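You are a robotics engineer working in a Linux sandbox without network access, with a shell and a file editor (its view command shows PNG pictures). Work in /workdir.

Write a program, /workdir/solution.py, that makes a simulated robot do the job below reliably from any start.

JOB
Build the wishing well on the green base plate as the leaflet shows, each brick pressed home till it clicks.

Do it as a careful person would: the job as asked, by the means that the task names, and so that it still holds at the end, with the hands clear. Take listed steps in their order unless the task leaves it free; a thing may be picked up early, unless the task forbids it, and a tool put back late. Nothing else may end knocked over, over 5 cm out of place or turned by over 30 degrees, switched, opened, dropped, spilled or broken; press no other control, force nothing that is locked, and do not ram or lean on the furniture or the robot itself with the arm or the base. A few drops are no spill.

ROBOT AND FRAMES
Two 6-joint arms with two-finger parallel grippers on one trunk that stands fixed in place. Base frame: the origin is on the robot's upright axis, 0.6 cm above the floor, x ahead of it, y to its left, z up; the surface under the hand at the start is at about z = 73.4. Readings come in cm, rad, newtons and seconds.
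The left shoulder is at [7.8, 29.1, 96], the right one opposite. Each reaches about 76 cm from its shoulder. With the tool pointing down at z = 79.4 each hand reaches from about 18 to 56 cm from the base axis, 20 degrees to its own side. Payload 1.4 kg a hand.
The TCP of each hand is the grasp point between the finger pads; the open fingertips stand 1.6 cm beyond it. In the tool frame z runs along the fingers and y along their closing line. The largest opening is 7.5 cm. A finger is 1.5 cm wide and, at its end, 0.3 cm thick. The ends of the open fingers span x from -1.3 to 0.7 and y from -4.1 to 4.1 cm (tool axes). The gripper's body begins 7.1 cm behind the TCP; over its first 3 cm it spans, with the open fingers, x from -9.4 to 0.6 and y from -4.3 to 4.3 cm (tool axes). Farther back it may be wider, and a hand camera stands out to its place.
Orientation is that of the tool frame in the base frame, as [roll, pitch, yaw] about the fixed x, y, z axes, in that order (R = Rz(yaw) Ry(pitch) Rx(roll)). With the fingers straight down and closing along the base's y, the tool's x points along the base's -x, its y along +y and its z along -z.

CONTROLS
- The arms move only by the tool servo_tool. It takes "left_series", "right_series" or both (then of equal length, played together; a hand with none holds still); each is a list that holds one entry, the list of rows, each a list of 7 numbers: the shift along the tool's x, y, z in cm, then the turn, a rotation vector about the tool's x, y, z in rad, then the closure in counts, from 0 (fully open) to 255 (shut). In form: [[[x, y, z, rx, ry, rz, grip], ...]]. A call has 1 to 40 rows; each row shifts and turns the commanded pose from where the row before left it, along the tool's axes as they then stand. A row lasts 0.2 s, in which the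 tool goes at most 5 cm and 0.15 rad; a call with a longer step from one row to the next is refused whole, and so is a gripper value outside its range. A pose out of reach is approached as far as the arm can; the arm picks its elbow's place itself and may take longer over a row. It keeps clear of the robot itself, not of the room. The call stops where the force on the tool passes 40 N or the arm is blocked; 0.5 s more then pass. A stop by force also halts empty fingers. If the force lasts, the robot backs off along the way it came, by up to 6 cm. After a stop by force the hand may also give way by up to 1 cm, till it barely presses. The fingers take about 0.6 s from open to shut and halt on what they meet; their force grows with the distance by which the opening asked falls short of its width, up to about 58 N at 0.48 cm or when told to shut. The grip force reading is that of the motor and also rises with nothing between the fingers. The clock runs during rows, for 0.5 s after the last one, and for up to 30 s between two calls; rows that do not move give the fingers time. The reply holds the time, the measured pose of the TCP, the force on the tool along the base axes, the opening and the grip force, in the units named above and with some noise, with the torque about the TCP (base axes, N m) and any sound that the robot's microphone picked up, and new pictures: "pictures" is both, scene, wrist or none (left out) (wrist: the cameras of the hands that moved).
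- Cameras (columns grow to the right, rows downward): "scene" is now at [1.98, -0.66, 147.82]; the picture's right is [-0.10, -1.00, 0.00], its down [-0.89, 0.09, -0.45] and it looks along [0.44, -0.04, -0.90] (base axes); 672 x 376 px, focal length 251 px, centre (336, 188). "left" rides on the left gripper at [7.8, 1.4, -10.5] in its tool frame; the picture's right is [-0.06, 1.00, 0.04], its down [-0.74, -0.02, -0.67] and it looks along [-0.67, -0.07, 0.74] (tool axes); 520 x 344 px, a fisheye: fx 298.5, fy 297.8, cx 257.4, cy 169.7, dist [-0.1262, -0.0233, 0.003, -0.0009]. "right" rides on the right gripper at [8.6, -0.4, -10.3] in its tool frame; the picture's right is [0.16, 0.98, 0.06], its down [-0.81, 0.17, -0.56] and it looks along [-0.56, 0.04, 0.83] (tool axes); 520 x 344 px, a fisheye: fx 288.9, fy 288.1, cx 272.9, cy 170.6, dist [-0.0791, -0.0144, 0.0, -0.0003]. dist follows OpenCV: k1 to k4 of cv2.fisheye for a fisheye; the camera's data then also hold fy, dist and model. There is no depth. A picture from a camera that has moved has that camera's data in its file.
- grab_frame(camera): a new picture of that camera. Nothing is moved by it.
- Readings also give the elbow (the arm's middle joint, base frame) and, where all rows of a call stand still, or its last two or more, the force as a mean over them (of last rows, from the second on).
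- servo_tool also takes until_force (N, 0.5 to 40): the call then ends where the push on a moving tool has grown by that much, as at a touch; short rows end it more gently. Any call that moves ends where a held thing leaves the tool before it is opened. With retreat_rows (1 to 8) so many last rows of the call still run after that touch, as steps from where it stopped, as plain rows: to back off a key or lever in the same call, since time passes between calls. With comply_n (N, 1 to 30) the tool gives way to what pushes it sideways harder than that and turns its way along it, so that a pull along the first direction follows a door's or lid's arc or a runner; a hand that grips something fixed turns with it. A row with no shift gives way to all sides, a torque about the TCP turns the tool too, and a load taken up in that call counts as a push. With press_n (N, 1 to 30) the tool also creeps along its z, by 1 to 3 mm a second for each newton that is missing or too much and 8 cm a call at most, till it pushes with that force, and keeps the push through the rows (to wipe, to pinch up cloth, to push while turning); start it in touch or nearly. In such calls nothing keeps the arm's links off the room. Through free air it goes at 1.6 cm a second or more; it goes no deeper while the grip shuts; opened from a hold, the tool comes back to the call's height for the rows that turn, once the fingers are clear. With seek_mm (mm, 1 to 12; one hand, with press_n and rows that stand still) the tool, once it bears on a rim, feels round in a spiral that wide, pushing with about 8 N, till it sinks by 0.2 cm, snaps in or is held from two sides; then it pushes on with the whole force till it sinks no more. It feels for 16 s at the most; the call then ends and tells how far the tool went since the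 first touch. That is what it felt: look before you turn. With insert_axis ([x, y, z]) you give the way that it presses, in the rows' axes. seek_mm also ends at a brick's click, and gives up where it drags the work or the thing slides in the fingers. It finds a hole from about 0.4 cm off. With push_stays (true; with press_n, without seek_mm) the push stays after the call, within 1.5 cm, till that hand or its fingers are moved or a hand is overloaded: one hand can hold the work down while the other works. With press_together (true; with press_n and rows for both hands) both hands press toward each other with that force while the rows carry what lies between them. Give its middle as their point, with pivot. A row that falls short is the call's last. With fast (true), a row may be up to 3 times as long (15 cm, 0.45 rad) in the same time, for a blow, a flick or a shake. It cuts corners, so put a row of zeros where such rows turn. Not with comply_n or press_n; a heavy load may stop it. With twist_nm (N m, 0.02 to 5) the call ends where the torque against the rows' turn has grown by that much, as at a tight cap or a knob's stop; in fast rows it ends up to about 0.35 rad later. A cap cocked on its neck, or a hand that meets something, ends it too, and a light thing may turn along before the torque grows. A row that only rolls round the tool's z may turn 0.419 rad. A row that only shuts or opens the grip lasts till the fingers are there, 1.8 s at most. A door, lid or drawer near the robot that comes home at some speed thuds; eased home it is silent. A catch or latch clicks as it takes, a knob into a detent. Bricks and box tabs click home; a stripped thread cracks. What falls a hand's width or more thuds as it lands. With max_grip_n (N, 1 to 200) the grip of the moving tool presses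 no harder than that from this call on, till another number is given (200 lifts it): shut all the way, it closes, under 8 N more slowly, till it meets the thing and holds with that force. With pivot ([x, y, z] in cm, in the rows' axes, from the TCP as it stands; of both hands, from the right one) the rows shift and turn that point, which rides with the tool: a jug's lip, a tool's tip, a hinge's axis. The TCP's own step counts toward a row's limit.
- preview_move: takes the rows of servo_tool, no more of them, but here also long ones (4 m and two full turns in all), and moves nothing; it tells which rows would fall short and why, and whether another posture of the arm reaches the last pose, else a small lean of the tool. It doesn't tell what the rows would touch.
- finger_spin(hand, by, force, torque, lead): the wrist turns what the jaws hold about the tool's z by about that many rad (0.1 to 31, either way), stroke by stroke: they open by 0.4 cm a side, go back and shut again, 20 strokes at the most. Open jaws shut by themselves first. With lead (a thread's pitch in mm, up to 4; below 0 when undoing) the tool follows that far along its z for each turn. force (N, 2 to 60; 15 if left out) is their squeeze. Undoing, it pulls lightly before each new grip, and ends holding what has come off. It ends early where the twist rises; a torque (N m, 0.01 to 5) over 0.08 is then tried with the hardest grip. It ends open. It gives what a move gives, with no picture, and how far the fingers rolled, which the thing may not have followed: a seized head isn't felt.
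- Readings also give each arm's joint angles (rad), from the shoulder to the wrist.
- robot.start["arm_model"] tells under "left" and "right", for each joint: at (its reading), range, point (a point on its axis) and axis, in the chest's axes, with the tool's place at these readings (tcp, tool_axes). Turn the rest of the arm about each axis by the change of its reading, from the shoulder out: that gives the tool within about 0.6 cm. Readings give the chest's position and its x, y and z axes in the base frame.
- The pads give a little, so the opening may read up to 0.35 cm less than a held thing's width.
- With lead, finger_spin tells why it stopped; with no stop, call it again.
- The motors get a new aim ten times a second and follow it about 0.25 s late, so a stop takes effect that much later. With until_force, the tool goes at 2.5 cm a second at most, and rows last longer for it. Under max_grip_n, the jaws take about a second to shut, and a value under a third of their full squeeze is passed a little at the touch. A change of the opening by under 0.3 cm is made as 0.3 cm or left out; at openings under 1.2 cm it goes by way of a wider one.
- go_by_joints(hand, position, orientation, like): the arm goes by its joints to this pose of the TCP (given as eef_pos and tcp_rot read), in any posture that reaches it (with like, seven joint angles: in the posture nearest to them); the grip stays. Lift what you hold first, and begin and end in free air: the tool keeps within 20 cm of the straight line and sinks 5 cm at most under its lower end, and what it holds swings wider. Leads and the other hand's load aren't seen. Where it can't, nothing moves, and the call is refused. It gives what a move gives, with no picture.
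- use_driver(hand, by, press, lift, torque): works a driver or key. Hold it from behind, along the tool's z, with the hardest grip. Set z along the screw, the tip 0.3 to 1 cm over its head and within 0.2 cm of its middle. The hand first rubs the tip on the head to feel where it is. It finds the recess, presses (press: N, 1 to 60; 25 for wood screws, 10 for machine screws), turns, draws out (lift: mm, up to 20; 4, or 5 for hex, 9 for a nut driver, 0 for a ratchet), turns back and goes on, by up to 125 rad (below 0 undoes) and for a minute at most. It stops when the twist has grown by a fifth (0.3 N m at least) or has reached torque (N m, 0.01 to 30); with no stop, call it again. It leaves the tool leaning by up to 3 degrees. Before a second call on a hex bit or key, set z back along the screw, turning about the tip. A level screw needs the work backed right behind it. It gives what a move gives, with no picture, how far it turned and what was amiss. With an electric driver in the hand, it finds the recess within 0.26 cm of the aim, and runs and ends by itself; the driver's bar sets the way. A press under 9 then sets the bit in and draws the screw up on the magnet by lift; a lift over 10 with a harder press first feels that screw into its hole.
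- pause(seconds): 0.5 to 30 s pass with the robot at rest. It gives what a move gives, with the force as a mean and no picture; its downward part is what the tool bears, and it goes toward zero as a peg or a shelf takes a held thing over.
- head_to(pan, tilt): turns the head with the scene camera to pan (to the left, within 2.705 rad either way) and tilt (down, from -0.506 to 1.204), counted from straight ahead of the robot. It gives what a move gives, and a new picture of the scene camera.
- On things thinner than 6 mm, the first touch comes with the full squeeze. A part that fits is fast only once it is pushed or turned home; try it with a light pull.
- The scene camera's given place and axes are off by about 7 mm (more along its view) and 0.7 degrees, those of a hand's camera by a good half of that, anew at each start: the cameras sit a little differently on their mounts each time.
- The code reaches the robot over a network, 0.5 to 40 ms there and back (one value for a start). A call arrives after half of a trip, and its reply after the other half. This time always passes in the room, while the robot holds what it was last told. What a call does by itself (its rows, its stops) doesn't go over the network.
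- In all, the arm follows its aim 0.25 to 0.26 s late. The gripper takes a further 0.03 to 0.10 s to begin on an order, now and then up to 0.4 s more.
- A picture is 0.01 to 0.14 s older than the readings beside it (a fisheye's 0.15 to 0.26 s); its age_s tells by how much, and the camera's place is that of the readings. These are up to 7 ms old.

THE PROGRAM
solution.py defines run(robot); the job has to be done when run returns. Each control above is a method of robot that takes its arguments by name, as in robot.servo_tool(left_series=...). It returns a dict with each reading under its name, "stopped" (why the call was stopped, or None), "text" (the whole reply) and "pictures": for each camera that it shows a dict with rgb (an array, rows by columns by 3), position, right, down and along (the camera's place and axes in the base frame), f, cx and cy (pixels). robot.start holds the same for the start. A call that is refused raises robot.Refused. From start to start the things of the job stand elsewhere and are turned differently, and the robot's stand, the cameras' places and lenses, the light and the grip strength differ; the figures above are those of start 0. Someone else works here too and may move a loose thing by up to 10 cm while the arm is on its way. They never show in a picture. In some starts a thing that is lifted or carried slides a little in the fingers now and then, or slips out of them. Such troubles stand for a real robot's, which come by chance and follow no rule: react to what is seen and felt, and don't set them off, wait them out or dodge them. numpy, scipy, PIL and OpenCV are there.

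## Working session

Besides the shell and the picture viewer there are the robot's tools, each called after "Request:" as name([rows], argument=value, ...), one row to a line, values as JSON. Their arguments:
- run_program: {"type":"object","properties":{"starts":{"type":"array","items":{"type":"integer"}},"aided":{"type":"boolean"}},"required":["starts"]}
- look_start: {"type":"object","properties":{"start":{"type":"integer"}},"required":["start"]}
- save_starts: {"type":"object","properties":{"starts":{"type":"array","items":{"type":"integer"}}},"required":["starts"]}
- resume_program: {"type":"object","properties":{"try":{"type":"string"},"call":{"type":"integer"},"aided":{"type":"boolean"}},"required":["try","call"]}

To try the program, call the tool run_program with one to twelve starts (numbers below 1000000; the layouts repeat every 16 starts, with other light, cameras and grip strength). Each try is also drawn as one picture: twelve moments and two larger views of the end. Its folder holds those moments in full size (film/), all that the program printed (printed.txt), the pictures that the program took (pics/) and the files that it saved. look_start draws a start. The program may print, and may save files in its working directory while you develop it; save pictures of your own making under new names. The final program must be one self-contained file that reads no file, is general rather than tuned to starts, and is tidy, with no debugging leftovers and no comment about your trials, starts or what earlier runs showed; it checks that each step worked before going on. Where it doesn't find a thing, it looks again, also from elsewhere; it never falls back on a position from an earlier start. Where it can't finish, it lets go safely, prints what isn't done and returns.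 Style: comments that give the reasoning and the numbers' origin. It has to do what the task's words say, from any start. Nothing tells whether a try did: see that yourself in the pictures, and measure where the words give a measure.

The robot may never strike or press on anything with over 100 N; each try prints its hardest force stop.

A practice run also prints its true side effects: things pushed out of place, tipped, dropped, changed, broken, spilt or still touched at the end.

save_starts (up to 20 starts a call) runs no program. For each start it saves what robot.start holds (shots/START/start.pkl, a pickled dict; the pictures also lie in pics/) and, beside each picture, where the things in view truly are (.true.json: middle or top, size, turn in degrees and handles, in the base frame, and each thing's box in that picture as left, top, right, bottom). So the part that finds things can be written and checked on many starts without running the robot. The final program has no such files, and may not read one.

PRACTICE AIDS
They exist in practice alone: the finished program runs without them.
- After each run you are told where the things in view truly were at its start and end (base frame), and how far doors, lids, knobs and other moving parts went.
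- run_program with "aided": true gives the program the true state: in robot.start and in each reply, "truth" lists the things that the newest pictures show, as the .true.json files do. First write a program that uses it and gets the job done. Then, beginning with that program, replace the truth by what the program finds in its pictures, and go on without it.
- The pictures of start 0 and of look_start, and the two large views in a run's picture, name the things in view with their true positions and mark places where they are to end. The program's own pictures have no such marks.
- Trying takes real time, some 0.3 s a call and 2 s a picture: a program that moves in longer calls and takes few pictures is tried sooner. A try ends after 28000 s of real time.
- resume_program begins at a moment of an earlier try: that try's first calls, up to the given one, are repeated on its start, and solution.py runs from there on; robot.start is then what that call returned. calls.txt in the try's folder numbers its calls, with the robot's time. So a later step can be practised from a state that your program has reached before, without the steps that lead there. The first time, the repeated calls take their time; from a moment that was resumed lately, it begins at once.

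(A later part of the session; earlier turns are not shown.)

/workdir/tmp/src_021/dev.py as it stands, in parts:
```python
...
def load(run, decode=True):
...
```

```bash
cd /workdir && cat src/pb_build.py src/rec.py
```

```text
# --------------------------------------------------------------------------------------
# Building
# --------------------------------------------------------------------------------------

BEARING_DOWN = 3.0  # N; enough to find the studs, and little enough to slide on them
# Pressing forces (N). The arm bends under load and cocks a brick that it holds, so the hardest
# presses are left to the fingertips, under which the brick is free to lie flat. Calls stop at 40.
PRESSES_HELD, PRESSES_FREE = (9, 16, 23), (13, 25, 37)


def levelled(T):
    return pose(rot_z(yaw_of(T)), T[:3, 3])


def clicked(arm):
    """A brick clicks as it goes home, and pops if it comes loose again."""
    return arm.sounds.count("click") > arm.sounds.count("pop")


class Builder:
    def __init__(self, robot):
        self.robot, self.site = robot, Site(robot)
        self.planner = Planner(self.site)
        self.to_do = list(LEAFLET)
        self.pending = None  # the move whose brick has touched its studs, but is not yet home

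    # ---- Finding and taking a brick ----

    def find(self, kind):
        """The loose bricks of a kind. If none is known, it looks again, and from elsewhere."""
        site = self.site

        def known():
            return [brick for brick in site.stock if brick.kind is kind]

        hx, hy = site.tray.half
        for distance, count in ((28, 5), (22, 7)):
            places = sorted(product((-hx - 4, -4, hx - 6), np.linspace(-hy - 4, hy + 6, count)),
                            key=lambda p: norm(apply(site.tray.frame, [*p, 0]) - self.last_seen))
            site.sweep(places, distance, known)
        if not known():
            raise Trouble(f"no {kind.name} is to be seen")
        return known()

    def look_at(self, arm, brick, T):
        """Hovers over the pose T and looks whether the brick is still there, and what is by it."""
        self.last_seen = brick.middle
        self.site.travel(arm, raised(T, 5.5))
        found = self.site.scan(arm.look(), brick.middle)
        log("  hover", [(b.kind.name, round(b.match, 2), (b.middle - brick.middle).round(1)) for b in found])
        same = [b for b in found if b.kind is brick.kind and norm(b.middle - brick.middle) < 3]
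        if not same:
            if brick in self.site.stock:
                self.site.stock.remove(brick)
            raise Trouble(f"the {brick.kind.name} is not where it was")
        return same[0]

    def refine(self, arm, brick, height_spread):
        """Measures a loose brick's pose again from close by."""
        view = arm.look()
        T = inv(view.camera) @ match_near(view, brick.kind, brick.pose, 1.2)[1]
        T, _ = view.fit(alone(brick.kind), T, near_to(T, [1, 1, height_spread, 0.01, 0.01, 0.1]),
                        view.hand)
        match = view.search(alone(brick.kind), T, 0)[0]
        log("  refine", fmt(offset(brick.pose, view.camera @ T)), "%.2f" % match)
        if match < 0.75 * GOOD_MATCH * view.shows(brick.kind, T):
            raise Trouble(f"the {brick.kind.name} has moved")
        brick.pose = view.camera @ T

    def pick(self, move, seats):
        """Takes the brick up. Returns the move as it is after a close look at the brick."""
        arm, site = move.grasp.arm, self.site
        arm.gap = 6.0
        brick = self.look_at(arm, move.brick, approach(move.brick, move.grasp))
        move = self.planner.choose([brick], seats, arm)
        if move.brick is None:
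            raise Trouble(f"the {brick.kind.name} needs another plan")
        grasp, kind, obstacles = move.grasp, brick.kind, site.obstacles(brick)
        log("  grasp", arm.name, grasp.tilt, grasp.skew, "cost %.1f" % move.cost, "seat" if move.spot is None else move.spot[:3, 3])
        self.planner.failures.append(approach(brick, grasp))
        # The room beside the brick is shared evenly between it and its neighbours.
        room = obstacles.gap(approach(brick, grasp), hand_balls(arm, 2 * PITCH))
        arm.gap = 2 * PITCH + np.clip(room, 0.7, 1.8) + abs(grasp.skew) / 30
        hold = tip_corners(brick.pose @ grasp.T)[:, 2].min() - brick.bottom
        site.travel(arm, raised(approach(brick, grasp), brick.top - brick.bottom - hold + 1))
        self.refine(arm, brick, 0.3)

        # Pictures leave the height a few millimetres open, so the fingertips feel for the ground.
        on_ground = raised(approach(brick, grasp), -hold)
        arm.settle(raised(on_ground, brick.top - brick.bottom + 0.3))
        if not arm.sink(raised(on_ground, -1.6)):
            raise Trouble("the fingers found no ground")
        above = tip_corners(arm.pose)[:, 2].min() - brick.bottom
        log("  ground %.2f room %.2f F %.1f" % (above, room, arm.support))
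        if above > 0.65:
            raise Trouble("the fingers came down on something")
        brick.pose = raised(brick.pose, above)
        self.refine(arm, brick, 0.02)
        brick.pose = raised(brick.pose, 0.07)  # what the arm bends under that touch
        for _ in range(3):
            arm.settle(approach(brick, grasp))
            miss = (arm.pose - approach(brick, grasp))[:3, 3]
            if norm(miss[:2]) < 0.2 and abs(miss[2]) < 0.07:
                break
        # Closing centres the brick between the fingers and squares it to them.
        slack = offset(arm.pose, approach(brick, grasp)) * [1, 0, 1, 0, 1, 0]
        arm.grip(0)
        log("  shut", fmt(slack), arm.opening)
        if not 2.8 < arm.opening < 3.3 + abs(grasp.skew) / 15:
            raise Trouble(f"the fingers did not get hold of the {kind.name}")
        site.stock.remove(brick)
        arm.load = Brick(kind, nudge(slack) @ inv(grasp.T))
        arm.move(raised(arm.pose, 3))
        self.see_load(arm, arm.look())
        self.planner.failures.pop()
        return move

    def see_load(self, arm, view, others=()):
        """Measures how the brick sits in the fingers; it may have slid or tipped."""
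        kind, before = arm.load.kind, arm.load.pose
        if arm.opening < 2.7:
            raise Trouble(f"the {kind.name} has slipped from the fingers")
        pads, to_camera = shift(0, 0, TIP_Z - 0.5), inv(arm.mount)
        tries = []
        for angle in np.array([0, -7, 7, -15, 15, -25, 25]) * DEG:
            match, T = view.search(alone(kind), to_camera @ pads @ pose(rot_y(angle)) @ inv(pads) @ before, 0.9)
            tries.append((match - 0.3 * abs(angle), T))
        match, T = best(tries)
        slid = norm(offset(to_camera @ before, T)) > 0.18
        if not slid or match < view.search(alone(kind), to_camera @ before, 0)[0] + 0.03:
            slid, T = False, to_camera @ before

        def prior(T):
            step = offset(pads, arm.mount @ T @ inv(before) @ pads)
            return step / [0.3, 0.1, 0.4 if slid else 0.12, 0.02, 0.15 if slid else 0.015, 0.05]

        T, _ = view.fit(alone(kind), T, prior, view.hand + list(others))
        arm.load.pose = arm.mount @ T
        self.note = "%s m%.2f%s" % (fmt(offset(pads, arm.load.pose @ inv(before) @ pads)), view.search(alone(kind), T, 0)[0], " SLID" * slid)
        if not others: log("  load", self.note)

    def let_go(self, arm):
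        """Opens and lifts the hand. Fingers that jam between studs come free as they shut and
        open again a little higher."""
        arm.load, gap = None, min(max(LOOSE, arm.opening + 1), WIDEST)
        for _ in range(4):
            arm.grip(gap)
            if arm.opening > 3.6:
                arm.move(raised(arm.pose, 4.5), pace=1.5)
                return
            log("   JAMMED", arm.opening)
            arm.settle(raised(arm.pose, 0.4), free=False)
            arm.grip(0)
        raise Trouble("the fingers do not open")

    def set_down(self, arm, spot):
        """Sets the brick down loose, at about that pose."""
        load, self.last_seen = arm.load, spot[:3, 3]
        T = spot @ inv(load.pose)
        self.site.travel(arm, raised(T, 2))
        arm.sink(raised(T, -2))
        arm.push(-0.5 * UP, tool_tip(arm.pose))
        self.site.stock.append(Brick(load.kind, levelled(arm.pose @ load.pose)))
        log("  set down", fmt(offset(spot, arm.pose @ load.pose)))
        self.let_go(arm)

    def rake(self, brick):
        """Draws a brick along the ground, with the shut fingertips on its top."""
        arm, T, way = self.planner.rake(brick)
        arm.gap = 6.0
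        seen = self.look_at(arm, brick, raised(T, -1))
        T = shift(*seen.middle - brick.middle) @ T
        arm.gap = 0
        arm.move(raised(T, 1.5))
        arm.sink(raised(T, -1.6))
        start = arm.pose
        for share in np.linspace(0, 1, int(norm(way) / 2) + 1):
            arm.push(-2.5 * UP, tool_tip(arm.pose), arm.angles(shift(*way * share) @ start))
        seen.pose = shift(*(arm.pose - start)[:2, 3], 0) @ seen.pose
        log("  raked", way, (start - T)[:3, 3], (arm.pose - start)[:3, 3])
        arm.move(raised(arm.pose, 3))

    # ---- Seating it ----

    def neighbours(self, seat):
        """(direction, height) of the bricks that a seat touches at its sides."""
        beside = []
        for other, T, _ in self.site.well:
            if abs((T - seat)[2, 3]) < 0.1 and norm((T - seat)[:2, 3]) < 2.9 * PITCH:
                corners = apply(inv(seat) @ T, other.corners)[:, :2]
                beside.append((np.sign(corners).mean(0), other.height))
        return beside

    def measure(self, arm, seat):
        """The step from the seat to the held brick, both seen in one picture, and the line of
        sight to it, scaled to a height of 1."""
        site, view = self.site, arm.look()
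        site.plate = site.see_well(view, moved(inv(arm.mount) @ arm.load.pose, alone(arm.load.kind)))
        self.see_load(arm, view, moved(inv(view.camera) @ site.plate, site.well))
        miss = offset(site.plate @ seat, arm.pose @ arm.load.pose)
        sight = miss[:3] - (inv(site.plate @ seat) @ view.camera)[:3, 3]
        log("   miss", fmt(miss), "hand", self.note)
        return miss, sight / sight[2]

    def at_rest(self, seat, place, sight, lowest):
        """Where a brick most likely is that something bears over its seat.

        A picture tells a direction to half a millimetre and a distance three times worse. So
        the brick is put where on the line of sight it can rest: caught by the studs (down to
        the lowest height), on top of them, on a neighbour, or stuck between two."""
        beside, options = self.neighbours(seat), [(6, place)]
        for level in [*np.arange(STUD_H, lowest - 0.02, -0.03), *(height for _, height in beside)]:
            spot = place + sight * (level - place[2])
            faults = [max(spot[:2] @ way, 0) for way, height in beside if height > level]
            faults.append(min((max(-spot[:2] @ way, 0) for way, height in beside if height == level),
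                              default=norm(spot[:2]) if level < STUD_H else 0.08))
            options.append((((level - place[2]) / 0.15) ** 2 + (norm(faults) / 0.05) ** 2, spot))
        return cheapest(options)[1]

    def slide(self, arm, seat, miss):
        """Slides the brick toward its seat, and a little past it, while it bears on the studs.

        Friction makes the joints miss by a millimetre, and the studs allow half of that. But
        once they have caught the brick, the loose base plate just goes along with it."""
        goal, start = self.site.plate @ seat, arm.pose
        way = -goal[:3, :2] @ miss[:2] / (norm(miss[:2]) + 1e-6)
        q = arm.angles(goal @ shift(0, 0, miss[2]) @ inv(goal @ nudge(miss)) @ start)
        for sideways in (0.4, 0.8, 1.2, 1.7, 2.3):
            arm.push(sideways * way - BEARING_DOWN * UP, (start @ arm.load.pose)[:3, 3], q, pace=0.3)
            gone = ((arm.pose - start) @ arm.load.pose)[:3, 3]
            if gone @ way > norm(miss[:2]) + 0.12 or gone[2] < -0.25:
                break
        log("   slide", sideways, (goal[:3, :3].T @ gone * 10).round(1))

    def press(self, arm, point, forces):
        """Presses down harder and harder till it clicks, and eases off again."""
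        start, heard = arm.pose, len(arm.sounds)
        for force in forces:
            arm.push(-force * UP, point, pace=1.2, still=1)
            if clicked(arm):
                break
        log("   press", force, arm.sounds[heard:], ((arm.pose - start)[:3, 3] * 10).round(1))
        arm.push(-0.3 * force * UP, point, pace=2.5)
        arm.push(-UP, point, pace=1.5)

    def tool_over(self, arm, seat, height):
        """The tool's pose with its brick over the seat, a little away from the neighbours."""
        away = -0.22 * sum((way for way, _ in self.neighbours(seat)), np.zeros(2))
        return self.site.plate @ seat @ shift(*away, height) @ inv(arm.load.pose)

    def bring_over(self, arm, seat):
        """Carries the brick to just over its seat, correcting by what the pictures show."""
        shoulder = max((height for _, height in self.neighbours(seat)), default=0)
        for _ in range(3):
            self.site.travel(arm, self.tool_over(arm, seat, shoulder + 2.2))
            if norm(self.measure(arm, seat)[0][:2]) < 1.5:
                break
        for _ in range(5):
            arm.settle(self.tool_over(arm, seat, shoulder + 0.85))
            self.measure(arm, seat)
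            left = offset(self.tool_over(arm, seat, 0) @ arm.load.pose, arm.pose @ arm.load.pose)
            if norm(left[:2]) < 0.35 and norm(left[3:]) < 2.5 * DEG:
                return
        raise Trouble(f"the {arm.load.kind.name} does not come to rest over its seat")

    def feel_for_studs(self, arm, seat):
        """Lowers the held brick, slides it till its studs catch it, presses it and lets go."""
        kind, slid, height = arm.load.kind, False, np.inf
        for _ in range(8):
            if height > STUD_H + 0.01:
                arm.sink(self.tool_over(arm, seat, 0))
            point = (arm.pose @ arm.load.pose)[:3, 3]
            arm.push(-BEARING_DOWN * UP, point)
            miss, sight = self.measure(arm, seat)
            miss[:3] = self.at_rest(seat, miss[:3], sight, 0.26 if slid else 0.35)
            log("    rests", (miss[:3] * 10).round(1))
            height, twist = miss[2], abs(miss[5]) * kind.half[0]
            if clicked(arm) or (height < STUD_H - 0.01 and norm(miss[:2]) < 0.15 and twist < 0.1):
                if kind is not TILE:  # it is so low that the fingers would jam between the studs
                    self.press(arm, point, PRESSES_HELD)
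                break
            if norm(miss[:2]) > 0.6 or norm(miss[3:5]) > 6 * DEG:
                arm.move(raised(arm.pose, 1), self.tool_over(arm, seat, height + 0.8))
                self.measure(arm, seat)
                height = np.inf
            else:
                self.slide(arm, seat, miss)
                slid = True
        self.let_go(arm)

    def see_seat(self, arm, kind, seat):
        """The step from a seat to the brick that stands on it. None if there is none."""
        site, view = self.site, arm.look()
        site.plate = site.see_well(view, moved(inv(view.camera) @ site.plate @ seat, alone(kind)))
        plate = inv(view.camera) @ site.plate
        others = view.hand + moved(plate, site.well)
        match, T = view.search(alone(kind), plate @ seat @ shift(0, 0, 0.15), 0.6)
        T, _ = view.fit(alone(kind), T, near_to(plate @ seat, [0.2, 0.2, 0.3, 0.05, 0.05, 0.05]), others)
        miss = offset(plate @ seat, T)
        sight = miss[:3] - inv(plate @ seat)[:3, 3]
        raw = miss[2]
        miss[:3] = self.at_rest(seat, miss[:3], sight / sight[2], 0)
        log("   check", fmt(miss), "rawz %.1f" % (raw * 10), "m%.2f" % match, arm.sounds)
        return miss if match > 0.25 and norm(miss[:2]) < 0.6 else None

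    def press_on_top(self, arm, point):
        """Presses on a point with the lower corner of the shut fingertips."""
        corners = tip_corners(arm.pose)
        share = np.clip(0.5 + (corners[0, 2] - corners[1, 2]) / 0.25, 0.1, 0.9)
        T = shift(*point - (1 - share) * corners[0] - share * corners[1]) @ arm.pose
        if arm.gap:
            arm.grip(0)
        arm.move(raised(T, 1.2))
        arm.sink(raised(T, -1.2))
        self.press(arm, apply(arm.pose @ inv(T), point), PRESSES_FREE)
        arm.move(raised(arm.pose, 2.5))

    def make_sure(self):
        """The pending brick has to look home, and to have clicked more often than popped.

        Till then it is pressed from above where it stands highest. A long one takes more force
        than the arm may give, so it goes down end by end. One that will not sink is seated anew."""
        site, (_, brick, grasp, seat, _) = self.site, self.pending
        arm, kind = grasp.arm, brick.kind
        rounds = 6 if kind.half[0] > 2 else 4
        for count in range(rounds + 1):
            above = raised(site.plate @ seat @ grasp.T, 4.5)
            if norm((arm.pose - above)[:3, 3]) > 2.5:
                site.travel(arm, above)
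            miss = self.see_seat(arm, kind, seat)
            if miss is None:
                self.pending = None
                raise Trouble(f"the {kind.name} is not on its seat")
            if clicked(arm) and norm(miss[:2]) < 0.2 and miss[2] < 0.2:
                site.well.append((kind, seat, len(site.well)))
                self.to_do = [entry for entry in self.to_do if norm((entry[2] - seat)[:3, 3]) > 0.1]
                self.pending = None
                return
            if norm(miss[:2]) > 0.15 or miss[2] > (0.5 if count < rounds / 2 else 0.25):
                break
            if count == rounds:
                raise Trouble(f"the {kind.name} does not click")
            spot = np.clip(np.array([-miss[4], miss[3]]) / (3 * DEG), -0.55, 0.55)
            if kind.half[0] > 2:
                spot[0] = 3.0 * (-1) ** count
            elif kind is SLOPE:
                spot[0] = -0.45
            self.press_on_top(arm, apply(site.plate @ seat, [*spot, miss[2] + kind.top]))
        log("  REGRASP")
        T, arm.gap = levelled(site.plate @ seat @ nudge(miss)) @ grasp.T, LOOSE
        arm.move(raised(T, kind.top + 0.5))
        arm.sink(T)
        arm.grip(0)
        arm.load = Brick(kind, inv(grasp.T))
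        self.feel_for_studs(arm, seat)

    # ---- The whole job ----

    def advance(self):
        """Makes one move toward the next brick of the leaflet."""
        if self.pending:
            self.make_sure()
            return
        step, kind, _ = self.to_do[0]
        seats = [seat for s, k, seat in self.to_do if (s, k) == (step, kind)]
        bricks = self.find(kind)
        move = self.planner.choose(bricks, seats)
        log("STEP", step, kind.name, "t=%.0f" % self.robot.last["time_s"], "cost %.1f" % move.cost, move.brick and move.brick.middle)
        if move.brick is None:
            self.rake(min(bricks, key=lambda brick: brick.middle[0]))
            return
        arm = move.grasp.arm
        move = self.pick(move, seats)
        if move.seat is None:
            self.set_down(arm, move.spot)
            return
        self.bring_over(arm, move.seat)
        arm.sounds.clear()
        self.pending = move
        self.feel_for_studs(arm, move.seat)

    def recover(self):
        """Empties the hands, gently, and lifts them clear. A brick that has touched its studs is
        left there, since it may hold fast and would take the loose base plate along."""
        site = self.site
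        for arm in site.working:
            arm.regain_aim()
            if arm.load and arm.opening < 1.5:
                arm.load, self.last_seen = None, tool_tip(arm.pose)
                arm.move(raised(arm.pose, 3))
            if arm.load and not self.pending:
                arm.move(raised(arm.pose, 3))
                ways = self.planner.set_downs(arm.load.kind, arm, inv(arm.load.pose), site.obstacles())
                self.set_down(arm, cheapest(ways)[1])
            elif arm.load:
                self.let_go(arm)
            elif site.tray and tool_tip(arm.pose)[2] < site.plate[2, 3] + 16:
                arm.move(raised(arm.pose, 4))

    def persist(self, action, done, tries):
        """Repeats an action till its purpose is served, putting things right after a mishap."""
        reason = "it took too many moves"
        for _ in range(tries):
            try:
                action()
                if done():
                    return
            except (Trouble, self.robot.Refused) as trouble:
                reason = str(trouble)
                log("TROUBLE", reason)
                with suppress(Trouble, self.robot.Refused):
                    self.recover()
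        raise Trouble(reason)

    def take_stock(self):
        site = self.site
        hx, side = site.tray.half[0], site.working[0].side
        self.planner.face_plate()
        self.last_seen = site.plate[:3, 3]
        site.sweep([(x, y * side) for y in (28, 0, -28) for x in (1 - hx, hx - 9)[::1 if y else -1]],
                   29, lambda: False)
        log("stock", sorted(b.kind.name for b in site.stock))

    def build(self):
        try:
            self.persist(self.site.get_bearings, lambda: True, 4)
            self.persist(self.take_stock, lambda: True, 3)
            while self.to_do:
                left = len(self.to_do)
                self.persist(self.advance, lambda: len(self.to_do) < left, 7)
            print("The wishing well is built.")
        except Trouble as trouble:
            print(f"Stopped, since {trouble}. Not built in:",
                  ", ".join(f"{kind.name} (step {step})" for step, kind, _ in self.to_do))
        for arm in self.site.working[:]:
            with suppress(Trouble):
                self.persist(lambda: self.site.park(arm), lambda: True, 3)


def run(robot):
    Builder(robot).build()

# ---- development recorder (not part of the final program) ----
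import pickle as _pk, time as _tm, traceback as _tb
np.set_printoptions(precision=2,suppress=True,linewidth=200)
_LOG=open('exp.txt','w'); _R=None
def log(*a): print('%3d'%(_R.n if _R else 0),*a,file=_LOG,flush=True)
def fmt(d): return '[%4.1f %4.1f %4.1f|%4.1f %4.1f %4.1f]'%(*d[:3]*10,*np.degrees(d[3:]))
class _Rec:
    def __init__(s, robot):
        s._r=robot; s.start=robot.start; s.Refused=robot.Refused; s.n=0; s.last=robot.start
        s.f=open('log.pkl','wb'); s.put('start',{},robot.start)
    def put(s,name,k,o):
        o=dict(o); o['pictures']={c:{**p,'rgb':cv2.imencode('.png',np.asarray(p['rgb']))[1]} for c,p in (o.get('pictures') or {}).items()}
        _pk.dump((s.n,name,k,o),s.f); s.f.flush()
    def __getattr__(s,name):
        fn=getattr(s._r,name)
        def call(**k):
            o=fn(**k); s.n+=1; s.put(name,k,o); s.last=o
            x=[l for l in o['text'].split('\n') if l and not l.startswith(('left_','right_','chest','head','time_s','left joints','right joints','stops so'))]
            if x or o['stopped']: log('      !',o['stopped'] or '',' | '.join(x)[:300])
            return o
        return call
_ST=open('state.pkl','wb')
_look=Arm.look
def _look2(self):
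    v=_look(self); S=globals().get('_S')
    if S: _pk.dump(dict(n=_R.n,arm=self.name,bias=self.bias,mount=self.mount,plate=S.plate,tray=S.tray and (S.tray.frame,S.tray.half),well=[(k.name,T) for k,T,_ in S.well],stock=[(b.kind.name,b.pose) for b in S.stock],load=self.load and (self.load.kind.name,self.load.pose)),_ST); _ST.flush()
    return v
Arm.look=_look2
_init=Site.__init__
def _init2(self,robot): globals()['_S']=self; _init(self,robot)
Site.__init__=_init2
import io as _io, base64 as _b64
_KINDS={k.name:k for k in globals().values() if isinstance(k,Kind)}
class _P(_pk.Pickler):
    def persistent_id(s,o):
        if isinstance(o,Kind): return ('kind',o.name)
        if isinstance(o,_Rec): return ('robot',0)
        if isinstance(o,type) and globals().get(o.__name__) is o and o.__module__==__name__: return ('type',o.__name__)
        if isinstance(o,Lens): return ('lens',_pk.dumps({**o.__dict__,'tables':{}}))
class _U(_pk.Unpickler):
    def persistent_load(s,p):
        if p[0]=='lens':
            l=Lens.__new__(Lens); l.__dict__=_pk.loads(p[1]); return l
        return _KINDS[p[1]] if p[0]=='kind' else _R if p[0]=='robot' else globals()[p[1]]
_SN=open('snaps.pkl','wb')
_adv=Builder.advance
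def _adv2(self):
    b=_io.BytesIO(); _P(b).dump(self); _pk.dump((_R.n,b.getvalue()),_SN); _SN.flush()
    if _R.n>_LIMIT: raise SystemExit
    return _adv(self)
Builder.advance=_adv2
_RESUME=None; _LIMIT=1300
_run=run
def run(robot):
    global _R,_S
    _R=_Rec(robot); t=_tm.time()
    with suppress(SystemExit):
      if _RESUME:
        _R.n=_RESUME[0]; B=_U(_io.BytesIO(_b64.b64decode(_RESUME[1]))).load(); _S=B.site
        Site.get_bearings=Builder.take_stock=lambda self: None
        B.build()
      else: _run(_R)
    log('END sim %.0f s cpu %.0f s real %.0f s'%(_R.last['time_s'],_tm.process_time(),_tm.time()-t))
```

```bash
cd /workdir && cat tmp/welltest.py tmp/wu.py tmp/ed.py mk.sh show.sh; ls runs | tail -20; df -h /workdir | tail -1
```

```text
exec(open('src/dev.py').read()); useall()
K={k.name:k for k in globals().values() if isinstance(k,Kind)}
D=pickle.load(open('tmp/wellset.pkl','rb')); R=[]
ref={r[:2]:max(r[6],key=lambda x:x[1]*x[2])[0] for i in(0,1) for r in pickle.load(open('tmp/wt%d.pkl'%i,'rb'))}
rng=np.random.default_rng(int(sys.argv[1])); _best=best; last={}
def best(e):
    last['b']=_best(e); return last['b']
def log(*a): pass
for run,n,w,o,st,nxt,pend in D[int(sys.argv[1])::2]:
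    v=mkview(o,st); C=inv(v.camera); S=Site.__new__(Site); S.well=[(K[k],T,i) for i,(k,T) in enumerate(st['well'])]
    for d in (0,rng.uniform(1,10)):
        S.plate=shift(*rot_z(rng.uniform(0,6.3))@[d,0,0])@st['plate']
        held=moved(inv(st['mount'])@st['load'][1],alone(K[st['load'][0]])) if st['load'] else moved(C@S.plate@pend[1],alone(K[pend[0]])) if pend else []
        try: T=S.see_well(v,held)
        except Trouble: T=v.camera@last['b'][2]
        R.append((run,n,w,len(S.well),d,norm((T-ref[run,n])[:3,3]),last['b'][1],norm((T-S.plate)[:3,3])))
pickle.dump(R,open('tmp/wu%s.pkl'%sys.argv[1],'wb'))
import pickle,numpy as np
R=[r for i in(0,1) for r in pickle.load(open('/workdir/tmp/wu%d.pkl'%i,'rb'))]
for z in (True,False):
    X=[r for r in R if (r[4]==0)==z]; ok=np.array([r[5]<.35 for r in X]); s=np.array([r[6] for r in X])
    print('still' if z else 'moved',len(X),'wrong',(~ok).sum(),'right lowest',np.sort(s[ok])[:10].round(2),'wrong highest',np.sort(s[~ok])[::-1][:20].round(2))
print([(r[0],r[1],round(r[5],1)) for r in R if r[4]==0 and r[5]>.35])

def sub(f,*pairs):
    s=open(f'/workdir/src/{f}.py').read()
    for a,b in zip(pairs[::2],pairs[1::2]):
        assert s.count(a)==1,(f,a,s.count(a)); s=s.replace(a,b)
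    open(f'/workdir/src/{f}.py','w').write(s)
def between(f,a,b,new):
    s=open(f'/workdir/src/{f}.py').read(); i=s.index(a); j=s.index(b,i) if b else len(s)
    open(f'/workdir/src/{f}.py','w').write(s[:i]+new+s[j:])
cd /workdir; cat src/p[1-9a-z]_*.py src/rec.py > solution.py; python -c "
import ast;ast.parse(open('solution.py').read())"; python -m pyflakes solution.py 2>/dev/null | head
#!/bin/bash
# show.sh run from to
grep -v "mount\|^ \[\|heard" /workdir/runs/$1/exp.txt | awk -v a=$2 -v b=$3 '$1>=a && $1<=b' | sed 's/ hand \[.*\] m/ m/; s/  */ /g; s/\[ /[/' | cut -c1-${4:-130}
013_start46
014_start0
014_start11
015_start0
016_start0
017_start0
018_start0
019_start0
020_start0
020_start11
020_start12
020_start6
021_start0
021_start1
021_start11
021_start12
021_start14
021_start5
021_start6
021_start8
/dev/vda        252G  3.5G   78G   5% /
```

```bash
cd /workdir && ls runs/021_start12/ && sed -n 1,140p runs/021_start12/exp.txt | cut -c1-170
```

```text
calls.txt
exp.txt
film
film.png
log.pkl
pics
printed.txt
snaps.pkl
solution.py
state.pkl
  5  mount left [ 1.4  0.5  2.4| 0.3  0.2 -0.3] 102.01249917705408
  7  mount left [ 1.5 -0.0  2.3| 0.1  0.1 -0.3] 112.15121058050191
  9  mount left [ 2.0  0.2  2.5| 0.2 -0.1 -0.2] 108.27859626227104
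 11  mount left [ 1.8  0.3  1.7| 0.2 -0.0 -0.3] 130.323175776555
 15  mount right [ 0.2 -3.1 -1.9|-0.1 -0.2 -0.0] 122.57327886189955
 17  mount right [-0.8 -3.0 -1.2|-0.0  0.2 -0.2] 127.97504435043668
 19  mount right [-0.4 -3.2 -0.5|-0.0  0.1 -0.2] 91.25048144110318
 21  mount right [-0.4 -2.9 -2.0|-0.1  0.0 -0.1] 124.08335371346308
 21 bearings [37.8  -7.4  73.91  0.43] [-1.6 -0.7  1.1 -2.7  2.  -3.5 -0.1 -0.6  0.9 -0.3 -1.6 -3. ] cost 13.932486748197705 worst 2.0573816562888743
 21 [[ 0.2  2.1 -0.1 -1.4 -0.1 -1.7  0.9  0.1]
 [ 0.   0.8 -0.7  0.   1.3  0.3 -0.5 -1.6]
 [-0.7  0.2 -0.3  0.5 -1.   0.2  0.8  0.1]
 [-0.3 -0.1 -0.2  0.1 -0.3 -0.9  0.8  0.4]
 [ 0.3  0.3  0.4 -0.6  0.5  0.6 -0.5 -0.5]
 [-0.4  0.7 -0.1 -0.3  0.2  1.1 -0.2 -0.7]]
 21 facing [18. 14.]
 23  sweep [-13. -28.] 4
 25  sweep [  5. -28.] 7
 27  sweep [5. 0.] 12
 29  sweep [-13.   0.] 14
 32  sweep [-13.  28.] 15
 34  sweep [ 5. 28.] 17
 34 stock ['blue tile', 'brown 2x6 plate', 'grey 2x2 brick', 'grey 2x2 brick', 'grey 2x6 brick', 'grey 2x6 brick', 'pink round brick', 'pink round brick', 'purple 2x2 bri
 34 STEP 2 blue tile t=123 cost 6.2 [ 49.39 -18.83  73.6 ]
 37   hover [('blue tile', 0.94, array([-0.2,  0.2,  0.6]))]
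 37   grasp right 10 0 cost 5.9 seat
 39   refine [-0.3 -0.5  0.7|-0.1  0.4  0.0] 0.90
 43   ground 0.35 room 1.10 F 4.8
 44   refine [-3.2 -1.2 -0.8|-0.3  0.3 -0.4] 0.78
 48   shut [ 1.2 -0.0  0.9|-0.0  0.3  0.0] 3.05
 50   load [-2.1  0.2  2.1|-0.1  0.4 -0.3] m0.55
 52    miss [-1.6  0.3 20.3|-0.3  1.0 -0.3] hand [ 0.9 -0.2 -1.3| 0.3  0.3  0.4] m0.53
 54    miss [ 1.4  0.8 11.9|-0.1 -0.3 -0.0] hand [ 0.1 -0.0 -0.2| 0.1  0.1 -0.0] m0.54
 58    miss [-0.2  0.5  5.6|-0.5 -0.1  0.1] hand [ 0.1  0.0 -0.3| 0.4  0.0 -0.1] m0.51
 58     rests [1.3 0.7 4.2]
 60    slide 0.8 [-3.7 -0.9 -1.6]
 62    miss [-0.8 -0.3  4.2| 0.0  0.2 -0.1] hand [-0.0  0.0  0.0|-0.4 -0.2 -0.2] m0.49
 62     rests [ 0.1 -0.2  3.3]
 65    check [ 0.1  0.0  3.3| 1.0 -1.9  0.1] rawz 2.3 m0.92 []
 72       !  heard: click
 72    press 25 ['click'] [-1.4 -1.6 -5.8]
 76    check [-0.0 -0.2  0.3|-0.0 -0.2 -0.2] rawz 0.6 m0.92 ['click']
 76 STEP 3 grey 2x6 brick t=177 cost 1.9 [ 27.19 -34.99  74.37]
 78   hover [('grey 2x6 brick', 0.7, array([ 0.1, -0.2,  0.4])), ('purple slope', 0.78, array([ 5.9, -2.3,  0.4]))]
 78   grasp right 10 0 cost 1.9 seat
 80   refine [-0.0  0.5  0.2|-0.1 -0.1  0.2] 0.72
 86   ground 0.36 room 2.19 F 14.8
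 87   refine [ 1.0  0.9 -2.4| 0.5 -0.2  0.1] 0.69
 89   shut [ 0.3  0.0  0.4| 0.0  0.2 -0.0] 3.08
 91   load [ 0.5  0.2  1.8|-0.4 -0.1 -0.1] m0.56 SLID
 94    miss [ 2.8 -1.1 28.8| 0.8  0.1 -0.5] hand [ 0.1 -0.1 -0.4| 0.4  0.3 -0.1] m0.45
 96    miss [-0.1 -3.1 14.0| 0.0 -0.2  0.3] hand [ 0.1  0.0 -0.2| 0.4  0.1 -0.1] m0.44
100    miss [-0.3 -2.3  4.7|-0.3 -0.3 -0.1] hand [ 0.1  0.0 -0.2|-0.3  0.1  0.0] m0.40
100     rests [-0.8 -2.4  4.2]
103    slide 1.2 [ 1.4  3.7 -1. ]
105    miss [ 0.2  0.0  3.7| 0.1 -0.1 -0.1] hand [-0.0 -0.0  0.1|-0.2 -0.0  0.0] m0.41
105     rests [0.1 0.  3.6]
108    press 23 [] [-2.1  0.2 -2.5]
113    check [ 0.1 -0.1  3.3|-0.7  0.0 -0.0] rawz 3.6 m0.51 []
121    press 37 [] [-5.6 -3.  -9.5]
126    check [-0.0  0.0  2.4| 0.3  3.0  0.0] rawz 2.7 m0.44 []
133    press 37 [] [ -6.8  -1.9 -12. ]
138    check [ 0.0  0.1  0.9| 0.4 -0.8 -0.0] rawz 1.0 m0.47 []
146    press 37 [] [-5.  -3.6 -8.3]
151    check [ 0.0 -0.0  0.3|-0.7  0.1  0.1] rawz 0.4 m0.46 []
156       !  heard: click
156    press 25 ['click'] [-2.3 -0.3 -2.7]
161    check [-0.0  0.0  0.0| 0.5 -0.4  0.0] rawz 0.4 m0.48 ['click']
161 STEP 3 grey 2x6 brick t=279 cost 2.2 [48.32 19.56 74.64]
165   hover [('grey 2x6 brick', 0.71, array([-0.1, -0.4,  0.2])), ('purple slope', 0.75, array([-10.3,  -3.8,   0. ])), ('grey 2x2 brick', 0.66, array([4.7, 0.3, 0.2]))]
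165   grasp left 10 0 cost 2.1 seat
167   refine [ 0.1  0.1 -0.2| 0.4  0.1  0.1] 0.73
172   ground 0.33 room 0.88 F 3.6
173   refine [ 1.0 -0.3 -1.8|-0.1 -0.8 -0.1] 0.65
176   shut [-0.7  0.0 -0.5|-0.0 -0.2 -0.0] 3.05
178   load [-0.4 -0.2  1.4|-0.4 -0.3 -0.2] m0.57
180    miss [-0.6 -0.1 29.9| 0.5  0.5 -0.6] hand [ 0.0  0.0 -0.1| 0.0  0.2 -0.0] m0.49
182    miss [ 1.4 -1.5 13.6|-0.0 -0.3  0.1] hand [ 0.1  0.0 -0.1|-0.0  0.1  0.0] m0.49
187    miss [ 1.5 -0.8  4.1| 0.1 -0.1 -0.1] hand [ 0.2 -0.0 -0.3| 0.2  0.1 -0.0] m0.52
187     rests [ 1.6 -0.8  4.2]
192    slide 2.3 [-3.6  4.1 -0.8]
194    miss [ 0.0 -0.2  3.5| 0.2  0.3 -0.0] hand [ 0.0  0.0 -0.1|-0.1  0.1 -0.0] m0.54
194     rests [-0.1 -0.2  3.3]
197    press 23 [] [ 0.3  2.3 -4.1]
202    check [-0.0 -0.2  2.7| 0.5  0.3 -0.1] rawz 2.7 m0.54 []
209    press 37 [] [ -5.3   4.7 -11.9]
214    check [-0.1 -0.1  2.1|-1.7  2.3 -0.2] rawz 1.5 m0.48 []
219       !  heard: click
219    press 37 ['click'] [ -1.9   5.3 -15. ]
224    well share 0.73
224    check [ 0.2 -0.1  0.0| 0.5 -0.1 -0.2] rawz -0.1 m0.43 ['click']
224 STEP 4 grey 2x2 brick t=367 cost 1.5 [43.17 11.19 74.53]
226   hover [('purple slope', 0.73, array([-8.1, -2.6,  0.2])), ('grey 2x2 brick', 0.66, array([-0.1, -0. ,  0.2]))]
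226   grasp left 10 0 cost 1.5 seat
228   refine [-0.5 -0.2  0.1| 0.2  0.1 -0.1] 0.66
234   ground 0.35 room 4.35 F 3.8
235   refine [ 0.8  2.1 -1.3| 1.0 -0.5  0.0] 0.51
237   shut [-1.1 -0.0 -0.4|-0.0  0.2 -0.0] 3.05
239   load [-1.6 -0.2  2.9|-0.2  0.0 -0.2] m0.50
241    miss [-0.2  1.5 46.4|-0.8  0.4  0.6] hand [ 0.6  0.1 -0.5|-0.3 -0.5 -0.2] m0.39
243    miss [ 2.3  1.2 27.2|-0.5 -0.6  0.3] hand [ 0.1  0.0 -0.1|-0.4 -0.3 -0.3] m0.40
249    miss [ 1.7  0.1  4.0| 0.2  0.3 -0.0] hand [ 0.2  0.0 -0.2| 0.3  0.3 -0.1] m0.30
249     rests [1.7 0.2 4.2]
252    slide 1.2 [-3.1  0.1 -0.8]
254    miss [ 0.3  0.4  3.3| 0.3 -0.3  0.4] hand [ 0.2 -0.0 -0.3|-0.5  0.2  0.1] m0.30
254     rests [0.3 0.1 3. ]
256       !  heard: click
256    press 16 ['click'] [-0.6  0.8 -5.4]
261    check [-0.1  0.0  0.6|-1.1  1.0 -0.1] rawz 0.5 m0.55 ['click']
261 STEP 4 grey 2x2 brick t=407 cost 3.6 [52.98 19.88 74.84]
263   hover [('grey 2x2 brick', 0.55, array([ 0.1, -0. ,  0. ]))]
263   grasp left 25 0 cost 3.6 seat
265   refine [ 0.4 -0.6 -0.2|-0.1 -0.1  0.2] 0.59
271   ground 0.26 room 1.78 F 3.9
272   refine [ 0.0  1.5 -1.2|-0.1 -0.2  0.3] 0.48
276   shut [-0.1  0.0  0.4| 0.0 -0.0 -0.0] 3.08
278   load [-1.7 -0.1  2.3| 0.1  0.3 -0.1] m0.47
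280    miss [-1.6  1.1 40.6| 0.6  0.3  0.2] hand [ 0.3  0.0 -0.5|-0.1  0.4 -0.3] m0.47
282    miss [-1.6  1.1 24.8| 0.4 -0.5  0.5] hand [ 0.4 -0.0 -0.7|-0.6  0.1 -0.5] m0.50
288    miss [-1.9  0.4  4.5|-0.4 -0.3 -0.2] hand [ 0.3 -0.0 -0.2|-0.3 -0.3  0.4] m0.23
288     rests [-2.  -0.1  4.2]
292    slide 1.7 [ 8.3 -0.9 -1.1]
294    miss [ 0.1  0.5  3.5|-0.3 -1.0  0.5] hand [ 0.0  0.0 -0.1|-0.1 -0.2  0.1] m0.24
294     rests [ 0.1 -0.2  3. ]
296       !  heard: click
296    press 16 ['click'] [-1.8  0.7 -5.6]
301    check [-0.0  0.5  0.0| 0.7 -0.1 -0.2] rawz 0.2 m0.34 ['click']
301 STEP 5 white round brick t=454 cost 0.4 [25.78 23.41 74.39]
303   hover [('purple 2x2 brick', 0.83, array([ 2.5, 11.4, -0.3])), ('white round brick', 0.63, array([ 0.3, -0.1, -0.3]))]
303   grasp left 10 0 cost 0.3 seat
305   refine [-0.4 -0.0  0.7| 0.1  0.2 -0.1] 0.54
310       !  left hand out of reach, approached as far as the arm can: row 1 (row 1: the arm would meet the robot's body; short by 0.6 cm and 0.0 rad)
310 TROUBLE the left arm stopped (out of reach)
312 STEP 5 white round brick t=470 cost 0.6 [25.38 15.21 74.16]
316   hover [('white round brick', 0.56, array([-0.2, -0.2,  0.3])), ('white round brick', 0.57, array([0.2, 8.1, 0.4]))]
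316   grasp right 5 0 cost 0.4 seat
318   refine [ 2.4 -4.4  0.3| 0.0 -0.1  0.3] 0.57
322   ground 0.30 room 0.85 F 4.8
323   refine [-2.5  0.4 -0.5|-0.5 -0.7 -0.0] 0.42
327   shut [-1.4  0.0 -0.1|-0.0 -0.1 -0.0] 3.05
```

```bash
cd /workdir && cat > tmp/wu2.py <<'E'
import pickle,numpy as np
R=[r for i in(0,1) for r in pickle.load(open('/workdir/tmp/wu%d.pkl'%i,'rb'))]
X=[r for r in R if r[4]>0 and r[5]>.35]
X.sort(key=lambda r:-r[6])
for r in X[:40]: print(r[0],r[1],r[2],'n',r[3],'d %.1f err %.1f sure %.2f jump %.1f'%r[4:])
Y=[r for r in R if r[4]==0]
print('still jumps',np.percentile([r[7] for r in Y],[50,90,99,100]))
print('still sure',np.percentile([r[6] for r in Y],[1,2,5,10,25,50]))
for w in set(r[2] for r in R):
    Z=[r for r in Y if r[2]==w]; print(w,len(Z),np.percentile([r[6] for r in Z],[0,2,10,50]).round(2),np.percentile([r[7] for r in Z],[50,90,100]).round(2))
    Z=[r for r in R if r[2]==w and r[4]>0]; print('   moved wrong',np.mean([r[5]>.35 for r in Z]))
E
python tmp/wu2.py; cat src/dev.py
```

```text
021_start1 400 miss n 6 d 1.3 err 1.6 sure 0.98 jump 0.8
021_start1 470 miss n 6 d 7.1 err 6.4 sure 0.87 jump 1.2
021_start14 800 miss n 11 d 2.7 err 1.6 sure 0.84 jump 1.6
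021_start12 261 check n 4 d 7.8 err 6.4 sure 0.83 jump 1.7
021_start14 333 miss n 4 d 7.4 err 6.4 sure 0.82 jump 2.0
021_start14 792 miss n 11 d 5.0 err 4.8 sure 0.80 jump 0.6
021_start14 478 miss n 6 d 4.2 err 3.2 sure 0.79 jump 1.6
021_start1 222 miss n 3 d 10.0 err 8.0 sure 0.77 jump 17.2
021_start5 292 miss n 4 d 7.5 err 6.4 sure 0.76 jump 1.2
021_start12 869 check n 15 d 7.5 err 35.7 sure 0.74 jump 38.8
021_start0 811 miss n 14 d 2.0 err 1.6 sure 0.74 jump 0.5
021_start1 220 miss n 3 d 4.6 err 8.0 sure 0.72 jump 5.7
021_start5 650 miss n 11 d 3.0 err 3.2 sure 0.72 jump 0.2
021_start8 808 miss n 13 d 3.7 err 1.5 sure 0.72 jump 3.4
021_start14 739 miss n 10 d 6.9 err 2.5 sure 0.72 jump 4.8
021_start14 734 miss n 10 d 6.4 err 2.7 sure 0.71 jump 5.4
021_start5 925 check n 15 d 4.3 err 1.0 sure 0.71 jump 4.1
021_start14 916 check n 13 d 3.9 err 3.2 sure 0.70 jump 0.7
021_start14 354 check n 4 d 1.7 err 1.8 sure 0.70 jump 0.5
021_start5 986 check n 16 d 5.9 err 3.0 sure 0.69 jump 4.4
021_start0 939 check n 16 d 7.9 err 3.9 sure 0.69 jump 6.2
021_start12 339 miss n 6 d 7.3 err 3.3 sure 0.68 jump 5.1
021_start1 227 miss n 3 d 6.2 err 8.0 sure 0.68 jump 4.2
021_start0 315 miss n 5 d 1.8 err 1.6 sure 0.68 jump 0.2
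021_start5 893 miss n 15 d 5.3 err 2.9 sure 0.68 jump 4.3
021_start14 449 check n 5 d 4.2 err 1.6 sure 0.67 jump 2.8
021_start5 734 miss n 13 d 3.8 err 3.1 sure 0.67 jump 0.8
021_start5 732 miss n 13 d 4.3 err 2.8 sure 0.67 jump 1.7
021_start14 968 miss n 14 d 5.6 err 2.1 sure 0.67 jump 5.3
021_start0 324 miss n 5 d 2.3 err 1.6 sure 0.66 jump 1.3
021_start14 747 check n 10 d 3.9 err 3.2 sure 0.66 jump 1.5
021_start0 962 check n 16 d 9.7 err 2.3 sure 0.66 jump 8.0
021_start5 915 check n 15 d 4.8 err 3.1 sure 0.66 jump 2.2
021_start0 351 check n 5 d 8.2 err 2.0 sure 0.66 jump 6.2
021_start5 387 check n 5 d 4.5 err 1.6 sure 0.66 jump 3.2
021_start8 849 miss n 13 d 4.3 err 4.9 sure 0.66 jump 1.1
021_start0 973 check n 16 d 6.9 err 2.2 sure 0.64 jump 5.1
021_start0 926 miss n 16 d 5.6 err 1.6 sure 0.64 jump 4.0
021_start1 477 miss n 6 d 1.4 err 1.9 sure 0.64 jump 0.5
021_start1 308 check n 4 d 2.7 err 1.7 sure 0.64 jump 1.1
still jumps [0.11205516 0.25394176 0.57725163 2.47681967]
still sure [0.83643925 0.85909335 0.91164267 0.93810949 0.98687978 1.02705765]
check 209 [0.84 0.85 0.93 1.02] [0.12 0.24 2.48]
   moved wrong 0.3349282296650718
miss 398 [0.46 0.9  0.95 1.03] [0.11 0.26 0.68]
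   moved wrong 0.3693467336683417
import pickle, numpy as np, cv2, glob, sys
np.set_printoptions(precision=2,suppress=True,linewidth=200)
def load(run, decode=True):
    if isinstance(run,int) or str(run).isdigit(): run=glob.glob(f'/workdir/runs/{int(run):03d}_*')[0]
    f=open(run+'/log.pkl','rb'); L=[]
    while True:
        try: e=pickle.load(f)
        except Exception: break
        if decode:
            for p in e[3].get('pictures',{}).values(): p['rgb']=cv2.imdecode(p['rgb'],1)
        L.append(e)
    return L
def extra(o):
    return [l for l in o['text'].split('\n') if not l.startswith(('left_','right_','chest','head','time_s','left joints','right joints','stops so'))]
def mont(ims,cols,sc=1,out='/workdir/tmp/m.png'):
    h=max(i.shape[0] for i in ims);w=max(i.shape[1] for i in ims);rows=(len(ims)+cols-1)//cols
    W=np.zeros((h*rows,w*cols,3),np.uint8)
    for k,i in enumerate(ims): W[h*(k//cols):h*(k//cols)+i.shape[0],w*(k%cols):w*(k%cols)+i.shape[1]]=i
    if sc!=1: W=cv2.resize(W,None,fx=sc,fy=sc,interpolation=cv2.INTER_CUBIC if sc>1 else cv2.INTER_AREA)
    cv2.imwrite(out,W[...,::-1])
import time
def use(*names):
    for n in names: exec(compile(open(glob.glob(f'/workdir/src/{n}_*.py')[0]).read(),glob.glob(f'/workdir/src/{n}_*.py')[0],'exec'),globals())
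def tool(o,h): return pose(Rotation.from_euler('xyz',o[h+'_tcp_rot']).as_matrix(),o[h+'_eef_pos'])
def overlay(view,parts,crop=None,Z=3,size=None):
    """zoomed picture with thin model edges; rotated by 180 for hand cameras"""
    import copy
    if crop is None: lo,hi=view.window(parts[:1],1,15)
    else: lo,hi=np.array(crop[:2]),np.array(crop[2:])
    if size is not None:
        c=(lo+hi)//2; size=np.array(size); lo=np.clip(c-size//2,0,np.array(view.lens.size)-size); hi=lo+size
    L=copy.copy(view.lens); L.tables={}; L.focal=L.focal*Z; L.centre=(L.centre-lo+.5)*Z-.5; L.size=tuple((hi-lo)*Z)
    r,c=np.mgrid[:L.size[1],:L.size[0]]; L.tables[1]=(np.float32(L.rays(np.stack([c,r],-1))),None)
    im=cv2.resize(view.rgb[lo[1]:hi[1],lo[0]:hi[0]],None,fx=Z,fy=Z,interpolation=cv2.INTER_CUBIC)
    if parts:
        lab=Drawing(L,1,(0,0,*L.size),parts).label
        e=np.zeros(lab.shape,bool); e[1:]|=lab[1:]!=lab[:-1]; e[:,1:]|=lab[:,1:]!=lab[:,:-1]
        im[e]=im[e]*.4+np.array([255,40,40])*.6
    return im[::-1,::-1].copy() if view.lens.size[0]<600 else im
def kind_of(name):
    for k,K in (('green',BASE),('tile',TILE),('grey two-by-six',LONG),('grey',GREY),('white',WHITE),('pink',PINK),('brown',BEAM),('sloped',SLOPE),('purple',PURPLE),('yellow',YELLOW)):
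        if k in name: return K
def true_pose(t): return pose(rot_z(t['yaw']*DEG),[*t['centre'][:2],t['centre'][2]-kind_of(t['name']).top/2])
def scat(x,y,c=None,W=380,H=280,title=''):
    x=np.asarray(x,float);y=np.asarray(y,float)
    im=np.full((H,W,3),255,np.uint8); x0,x1,y0,y1=min(x.min(),0),max(x.max(),0),min(y.min(),0),max(y.max(),0)
    X=lambda v:int(20+(v-x0)/(x1-x0+1e-9)*(W-40)); Y=lambda v:int(H-20-(v-y0)/(y1-y0+1e-9)*(H-50))
    cv2.line(im,(X(0),0),(X(0),H),(200,200,200));cv2.line(im,(0,Y(0)),(W,Y(0)),(200,200,200))
    cols=[(220,0,0),(0,150,0),(0,0,230),(200,150,0),(160,0,200),(0,170,170),(0,0,0),(128,128,128)]
    for i in range(len(x)): cv2.circle(im,(X(x[i]),Y(y[i])),2,cols[int(c[i])%8] if c is not None else (0,0,0),-1)
    cv2.putText(im,'%s x %.3g..%.3g y %.3g..%.3g'%(title,x0,x1,y0,y1),(4,14),0,.42,(0,0,0)); return im
def scenes():
    """(name, picture, truth) of scene pictures with parked arms, then of the starts"""
    import json; out=[]
    for run in sorted(glob.glob('/workdir/runs/007_*'))+['/workdir/runs/010_start%d'%s for s in(0,3,8)]:
        L=load(run,False); o=[o for n,c,k,o in L if c=='head_to'][0]; p=o['pictures']['scene']; p['rgb']=cv2.imdecode(p['rgb'],1)
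        T=list(o['truth']); T+=[t for e in L for t in e[3].get('truth',[]) if 'yellow' in t['name']][:1]
        out.append((run[-7:],p,T))
    for s in range(16):
        out.append((str(s),pickle.load(open(f'/workdir/shots/{s}/start.pkl','rb'))['pictures']['scene'],json.load(open(f'/workdir/shots/{s}/pics/000_scene.true.json'))['things']))
    return out
def log(*a): print(*a)
def fmt(d): return '[%4.1f %4.1f %4.1f|%4.1f %4.1f %4.1f]'%(*d[:3]*10,*np.degrees(d[3:]))
def useall(): use(*sorted(f.split('/')[-1].split('_')[0] for f in glob.glob('/workdir/src/p*_*.py')))
def states(run):
    f=open(run+'/state.pkl','rb'); S={}
    while True:
        try: e=pickle.load(f)
        except Exception: return S
        S[e['n']]=e
_lens={}
def mkview(o,st,key=None):
    h=st['arm']; p=dict(o['pictures'][h])
    if p['rgb'].ndim<3: p['rgb']=cv2.imdecode(p['rgb'],1)
    lens=_lens.setdefault((p['f'],p['cx']),None) or Lens(p); _lens[p['f'],p['cx']]=lens
    s=1 if h=='left' else -1; T=tool_pose(s,posture(s,tool(o,h))+st['bias'])
    return View(p,lens,T@st['mount'],moved(inv(st['mount']),finger_parts(o[h+'_opening'])+[(PALM,np.eye(4),'palm')]))
def mktray(st):
    t=Tray.__new__(Tray); t.frame,t.half=st['tray']; return t
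```

```bash
cd /workdir && for r in runs/021_*; do echo $r; grep -E "STEP|press |TROUBLE|heard.*pop|REGRASP" $r/exp.txt | awk '/STEP/{printf "\n  %s %s-%s:", $1,$4,$5; next} /press/{gsub(/[\x27]/,""); match($0,/press [0-9]+ \[[a-z, ]*\]/); s=substr($0,RSTART+6,RLENGTH-6); gsub(/click/,"C",s); gsub(/pop/,"P",s); gsub(/[][, ]/,"",s); printf " %s",s; next} /heard/{printf " (pop)"; next} /REGRASP/{printf " RG"; next} {printf " T<%s %s %s>",$(NF-2),$(NF-1),$NF}' | grep -E "pop|T<|RG" | cut -c1-210; done
```

```text
runs/021_start0
  76 grey-2x6: 23 37 T<the measured one)> 37 13C
  447 pink-round: (pop) 23C 13C
  489 pink-round: T<where it was>
  499 pink-round: T<down on something>
  511 pink-round: T<(out of reach)>
  518 pink-round: T<(out of reach)>
  545 pink-round: 23C (pop) 13
  741 purple-slope: 23 (pop) 13
  900 yellow-round: 23C (pop) 37 37 37 37 T<does not click> 37 37 37 37 T<does not click> 37 37 37 37 T<does not click> 37 37 37 37 T<does not click> 37 37 37 37 T<does not click> 37 37 37 37 T<does not click>
runs/021_start1
  78 grey-2x6: 23 37 37 37 T<the measured one)> 25C
  174 grey-2x6: T<where it was>
  378 white-round: 23 T<on its seat>
  451 white-round: 23 RG 23 T<on its seat>
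  531 white-round: T<where it was>
runs/021_start11
 T<base plate disagree> T<base plate disagree>
  194 grey-2x6: T<on its seat>
  277 grey-2x6: T<where it was>
  286 grey-2x6: T<where it was>
  295 grey-2x6: T<where it was>
  304 grey-2x6: T<where it was>
  313 grey-2x6: T<where it was>
runs/021_start12
  301 white-round: T<(out of reach)>
  502 purple-2x2: T<(out of reach)>
  513 purple-2x2: T<(out of reach)>
  605 purple-slope: 37 37 RG 23 37 37 RG (pop) 23C 25C 13
  790 purple-slope: T<where it was>
runs/021_start14
  35 blue-tile: T<tile has moved>
  41 blue-tile: T<where it was>
  581 pink-round: T<where it was>
  916 purple-slope: T<slope has moved>
  921 purple-slope: T<the measured one)>
  1057 yellow-round: T<where it was>
  1064 yellow-round: T<where it was>
  1069 yellow-round: T<where it was>
  1074 yellow-round: T<where it was>
  1079 yellow-round: T<where it was>
  1084 yellow-round: T<where it was>
  1089 yellow-round: T<where it was>
runs/021_start5
  268 grey-2x2: T<where it was>
  532 pink-round: T<where it was>
  760 purple-slope: T<down on something>
  951 yellow-round: 23 (pop) 37PC 37 37 37 T<does not click> 37 37 37 37 T<does not click> 37 37 37 37 T<does not click> 37 37 37 37 T<does not click> 37 37 37 37 T<does not click>
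runs/021_start6
  239 grey-2x2: 23C (pop) 13C
  395 white-round: T<where it was>
  401 white-round: T<where it was>
  406 white-round: T<where it was>
  411 white-round: T<where it was>
  416 white-round: T<where it was>
  421 white-round: T<where it was>
  426 white-round: T<where it was>
runs/021_start8
  257 grey-2x2: RG 23 13C
  648 purple-2x2: T<down on something>
  657 purple-2x2: 16C (pop) 13C
  703 purple-slope: T<down on something>
  945 purple-slope: T<down on something>
  952 purple-slope: T<down on something>
```

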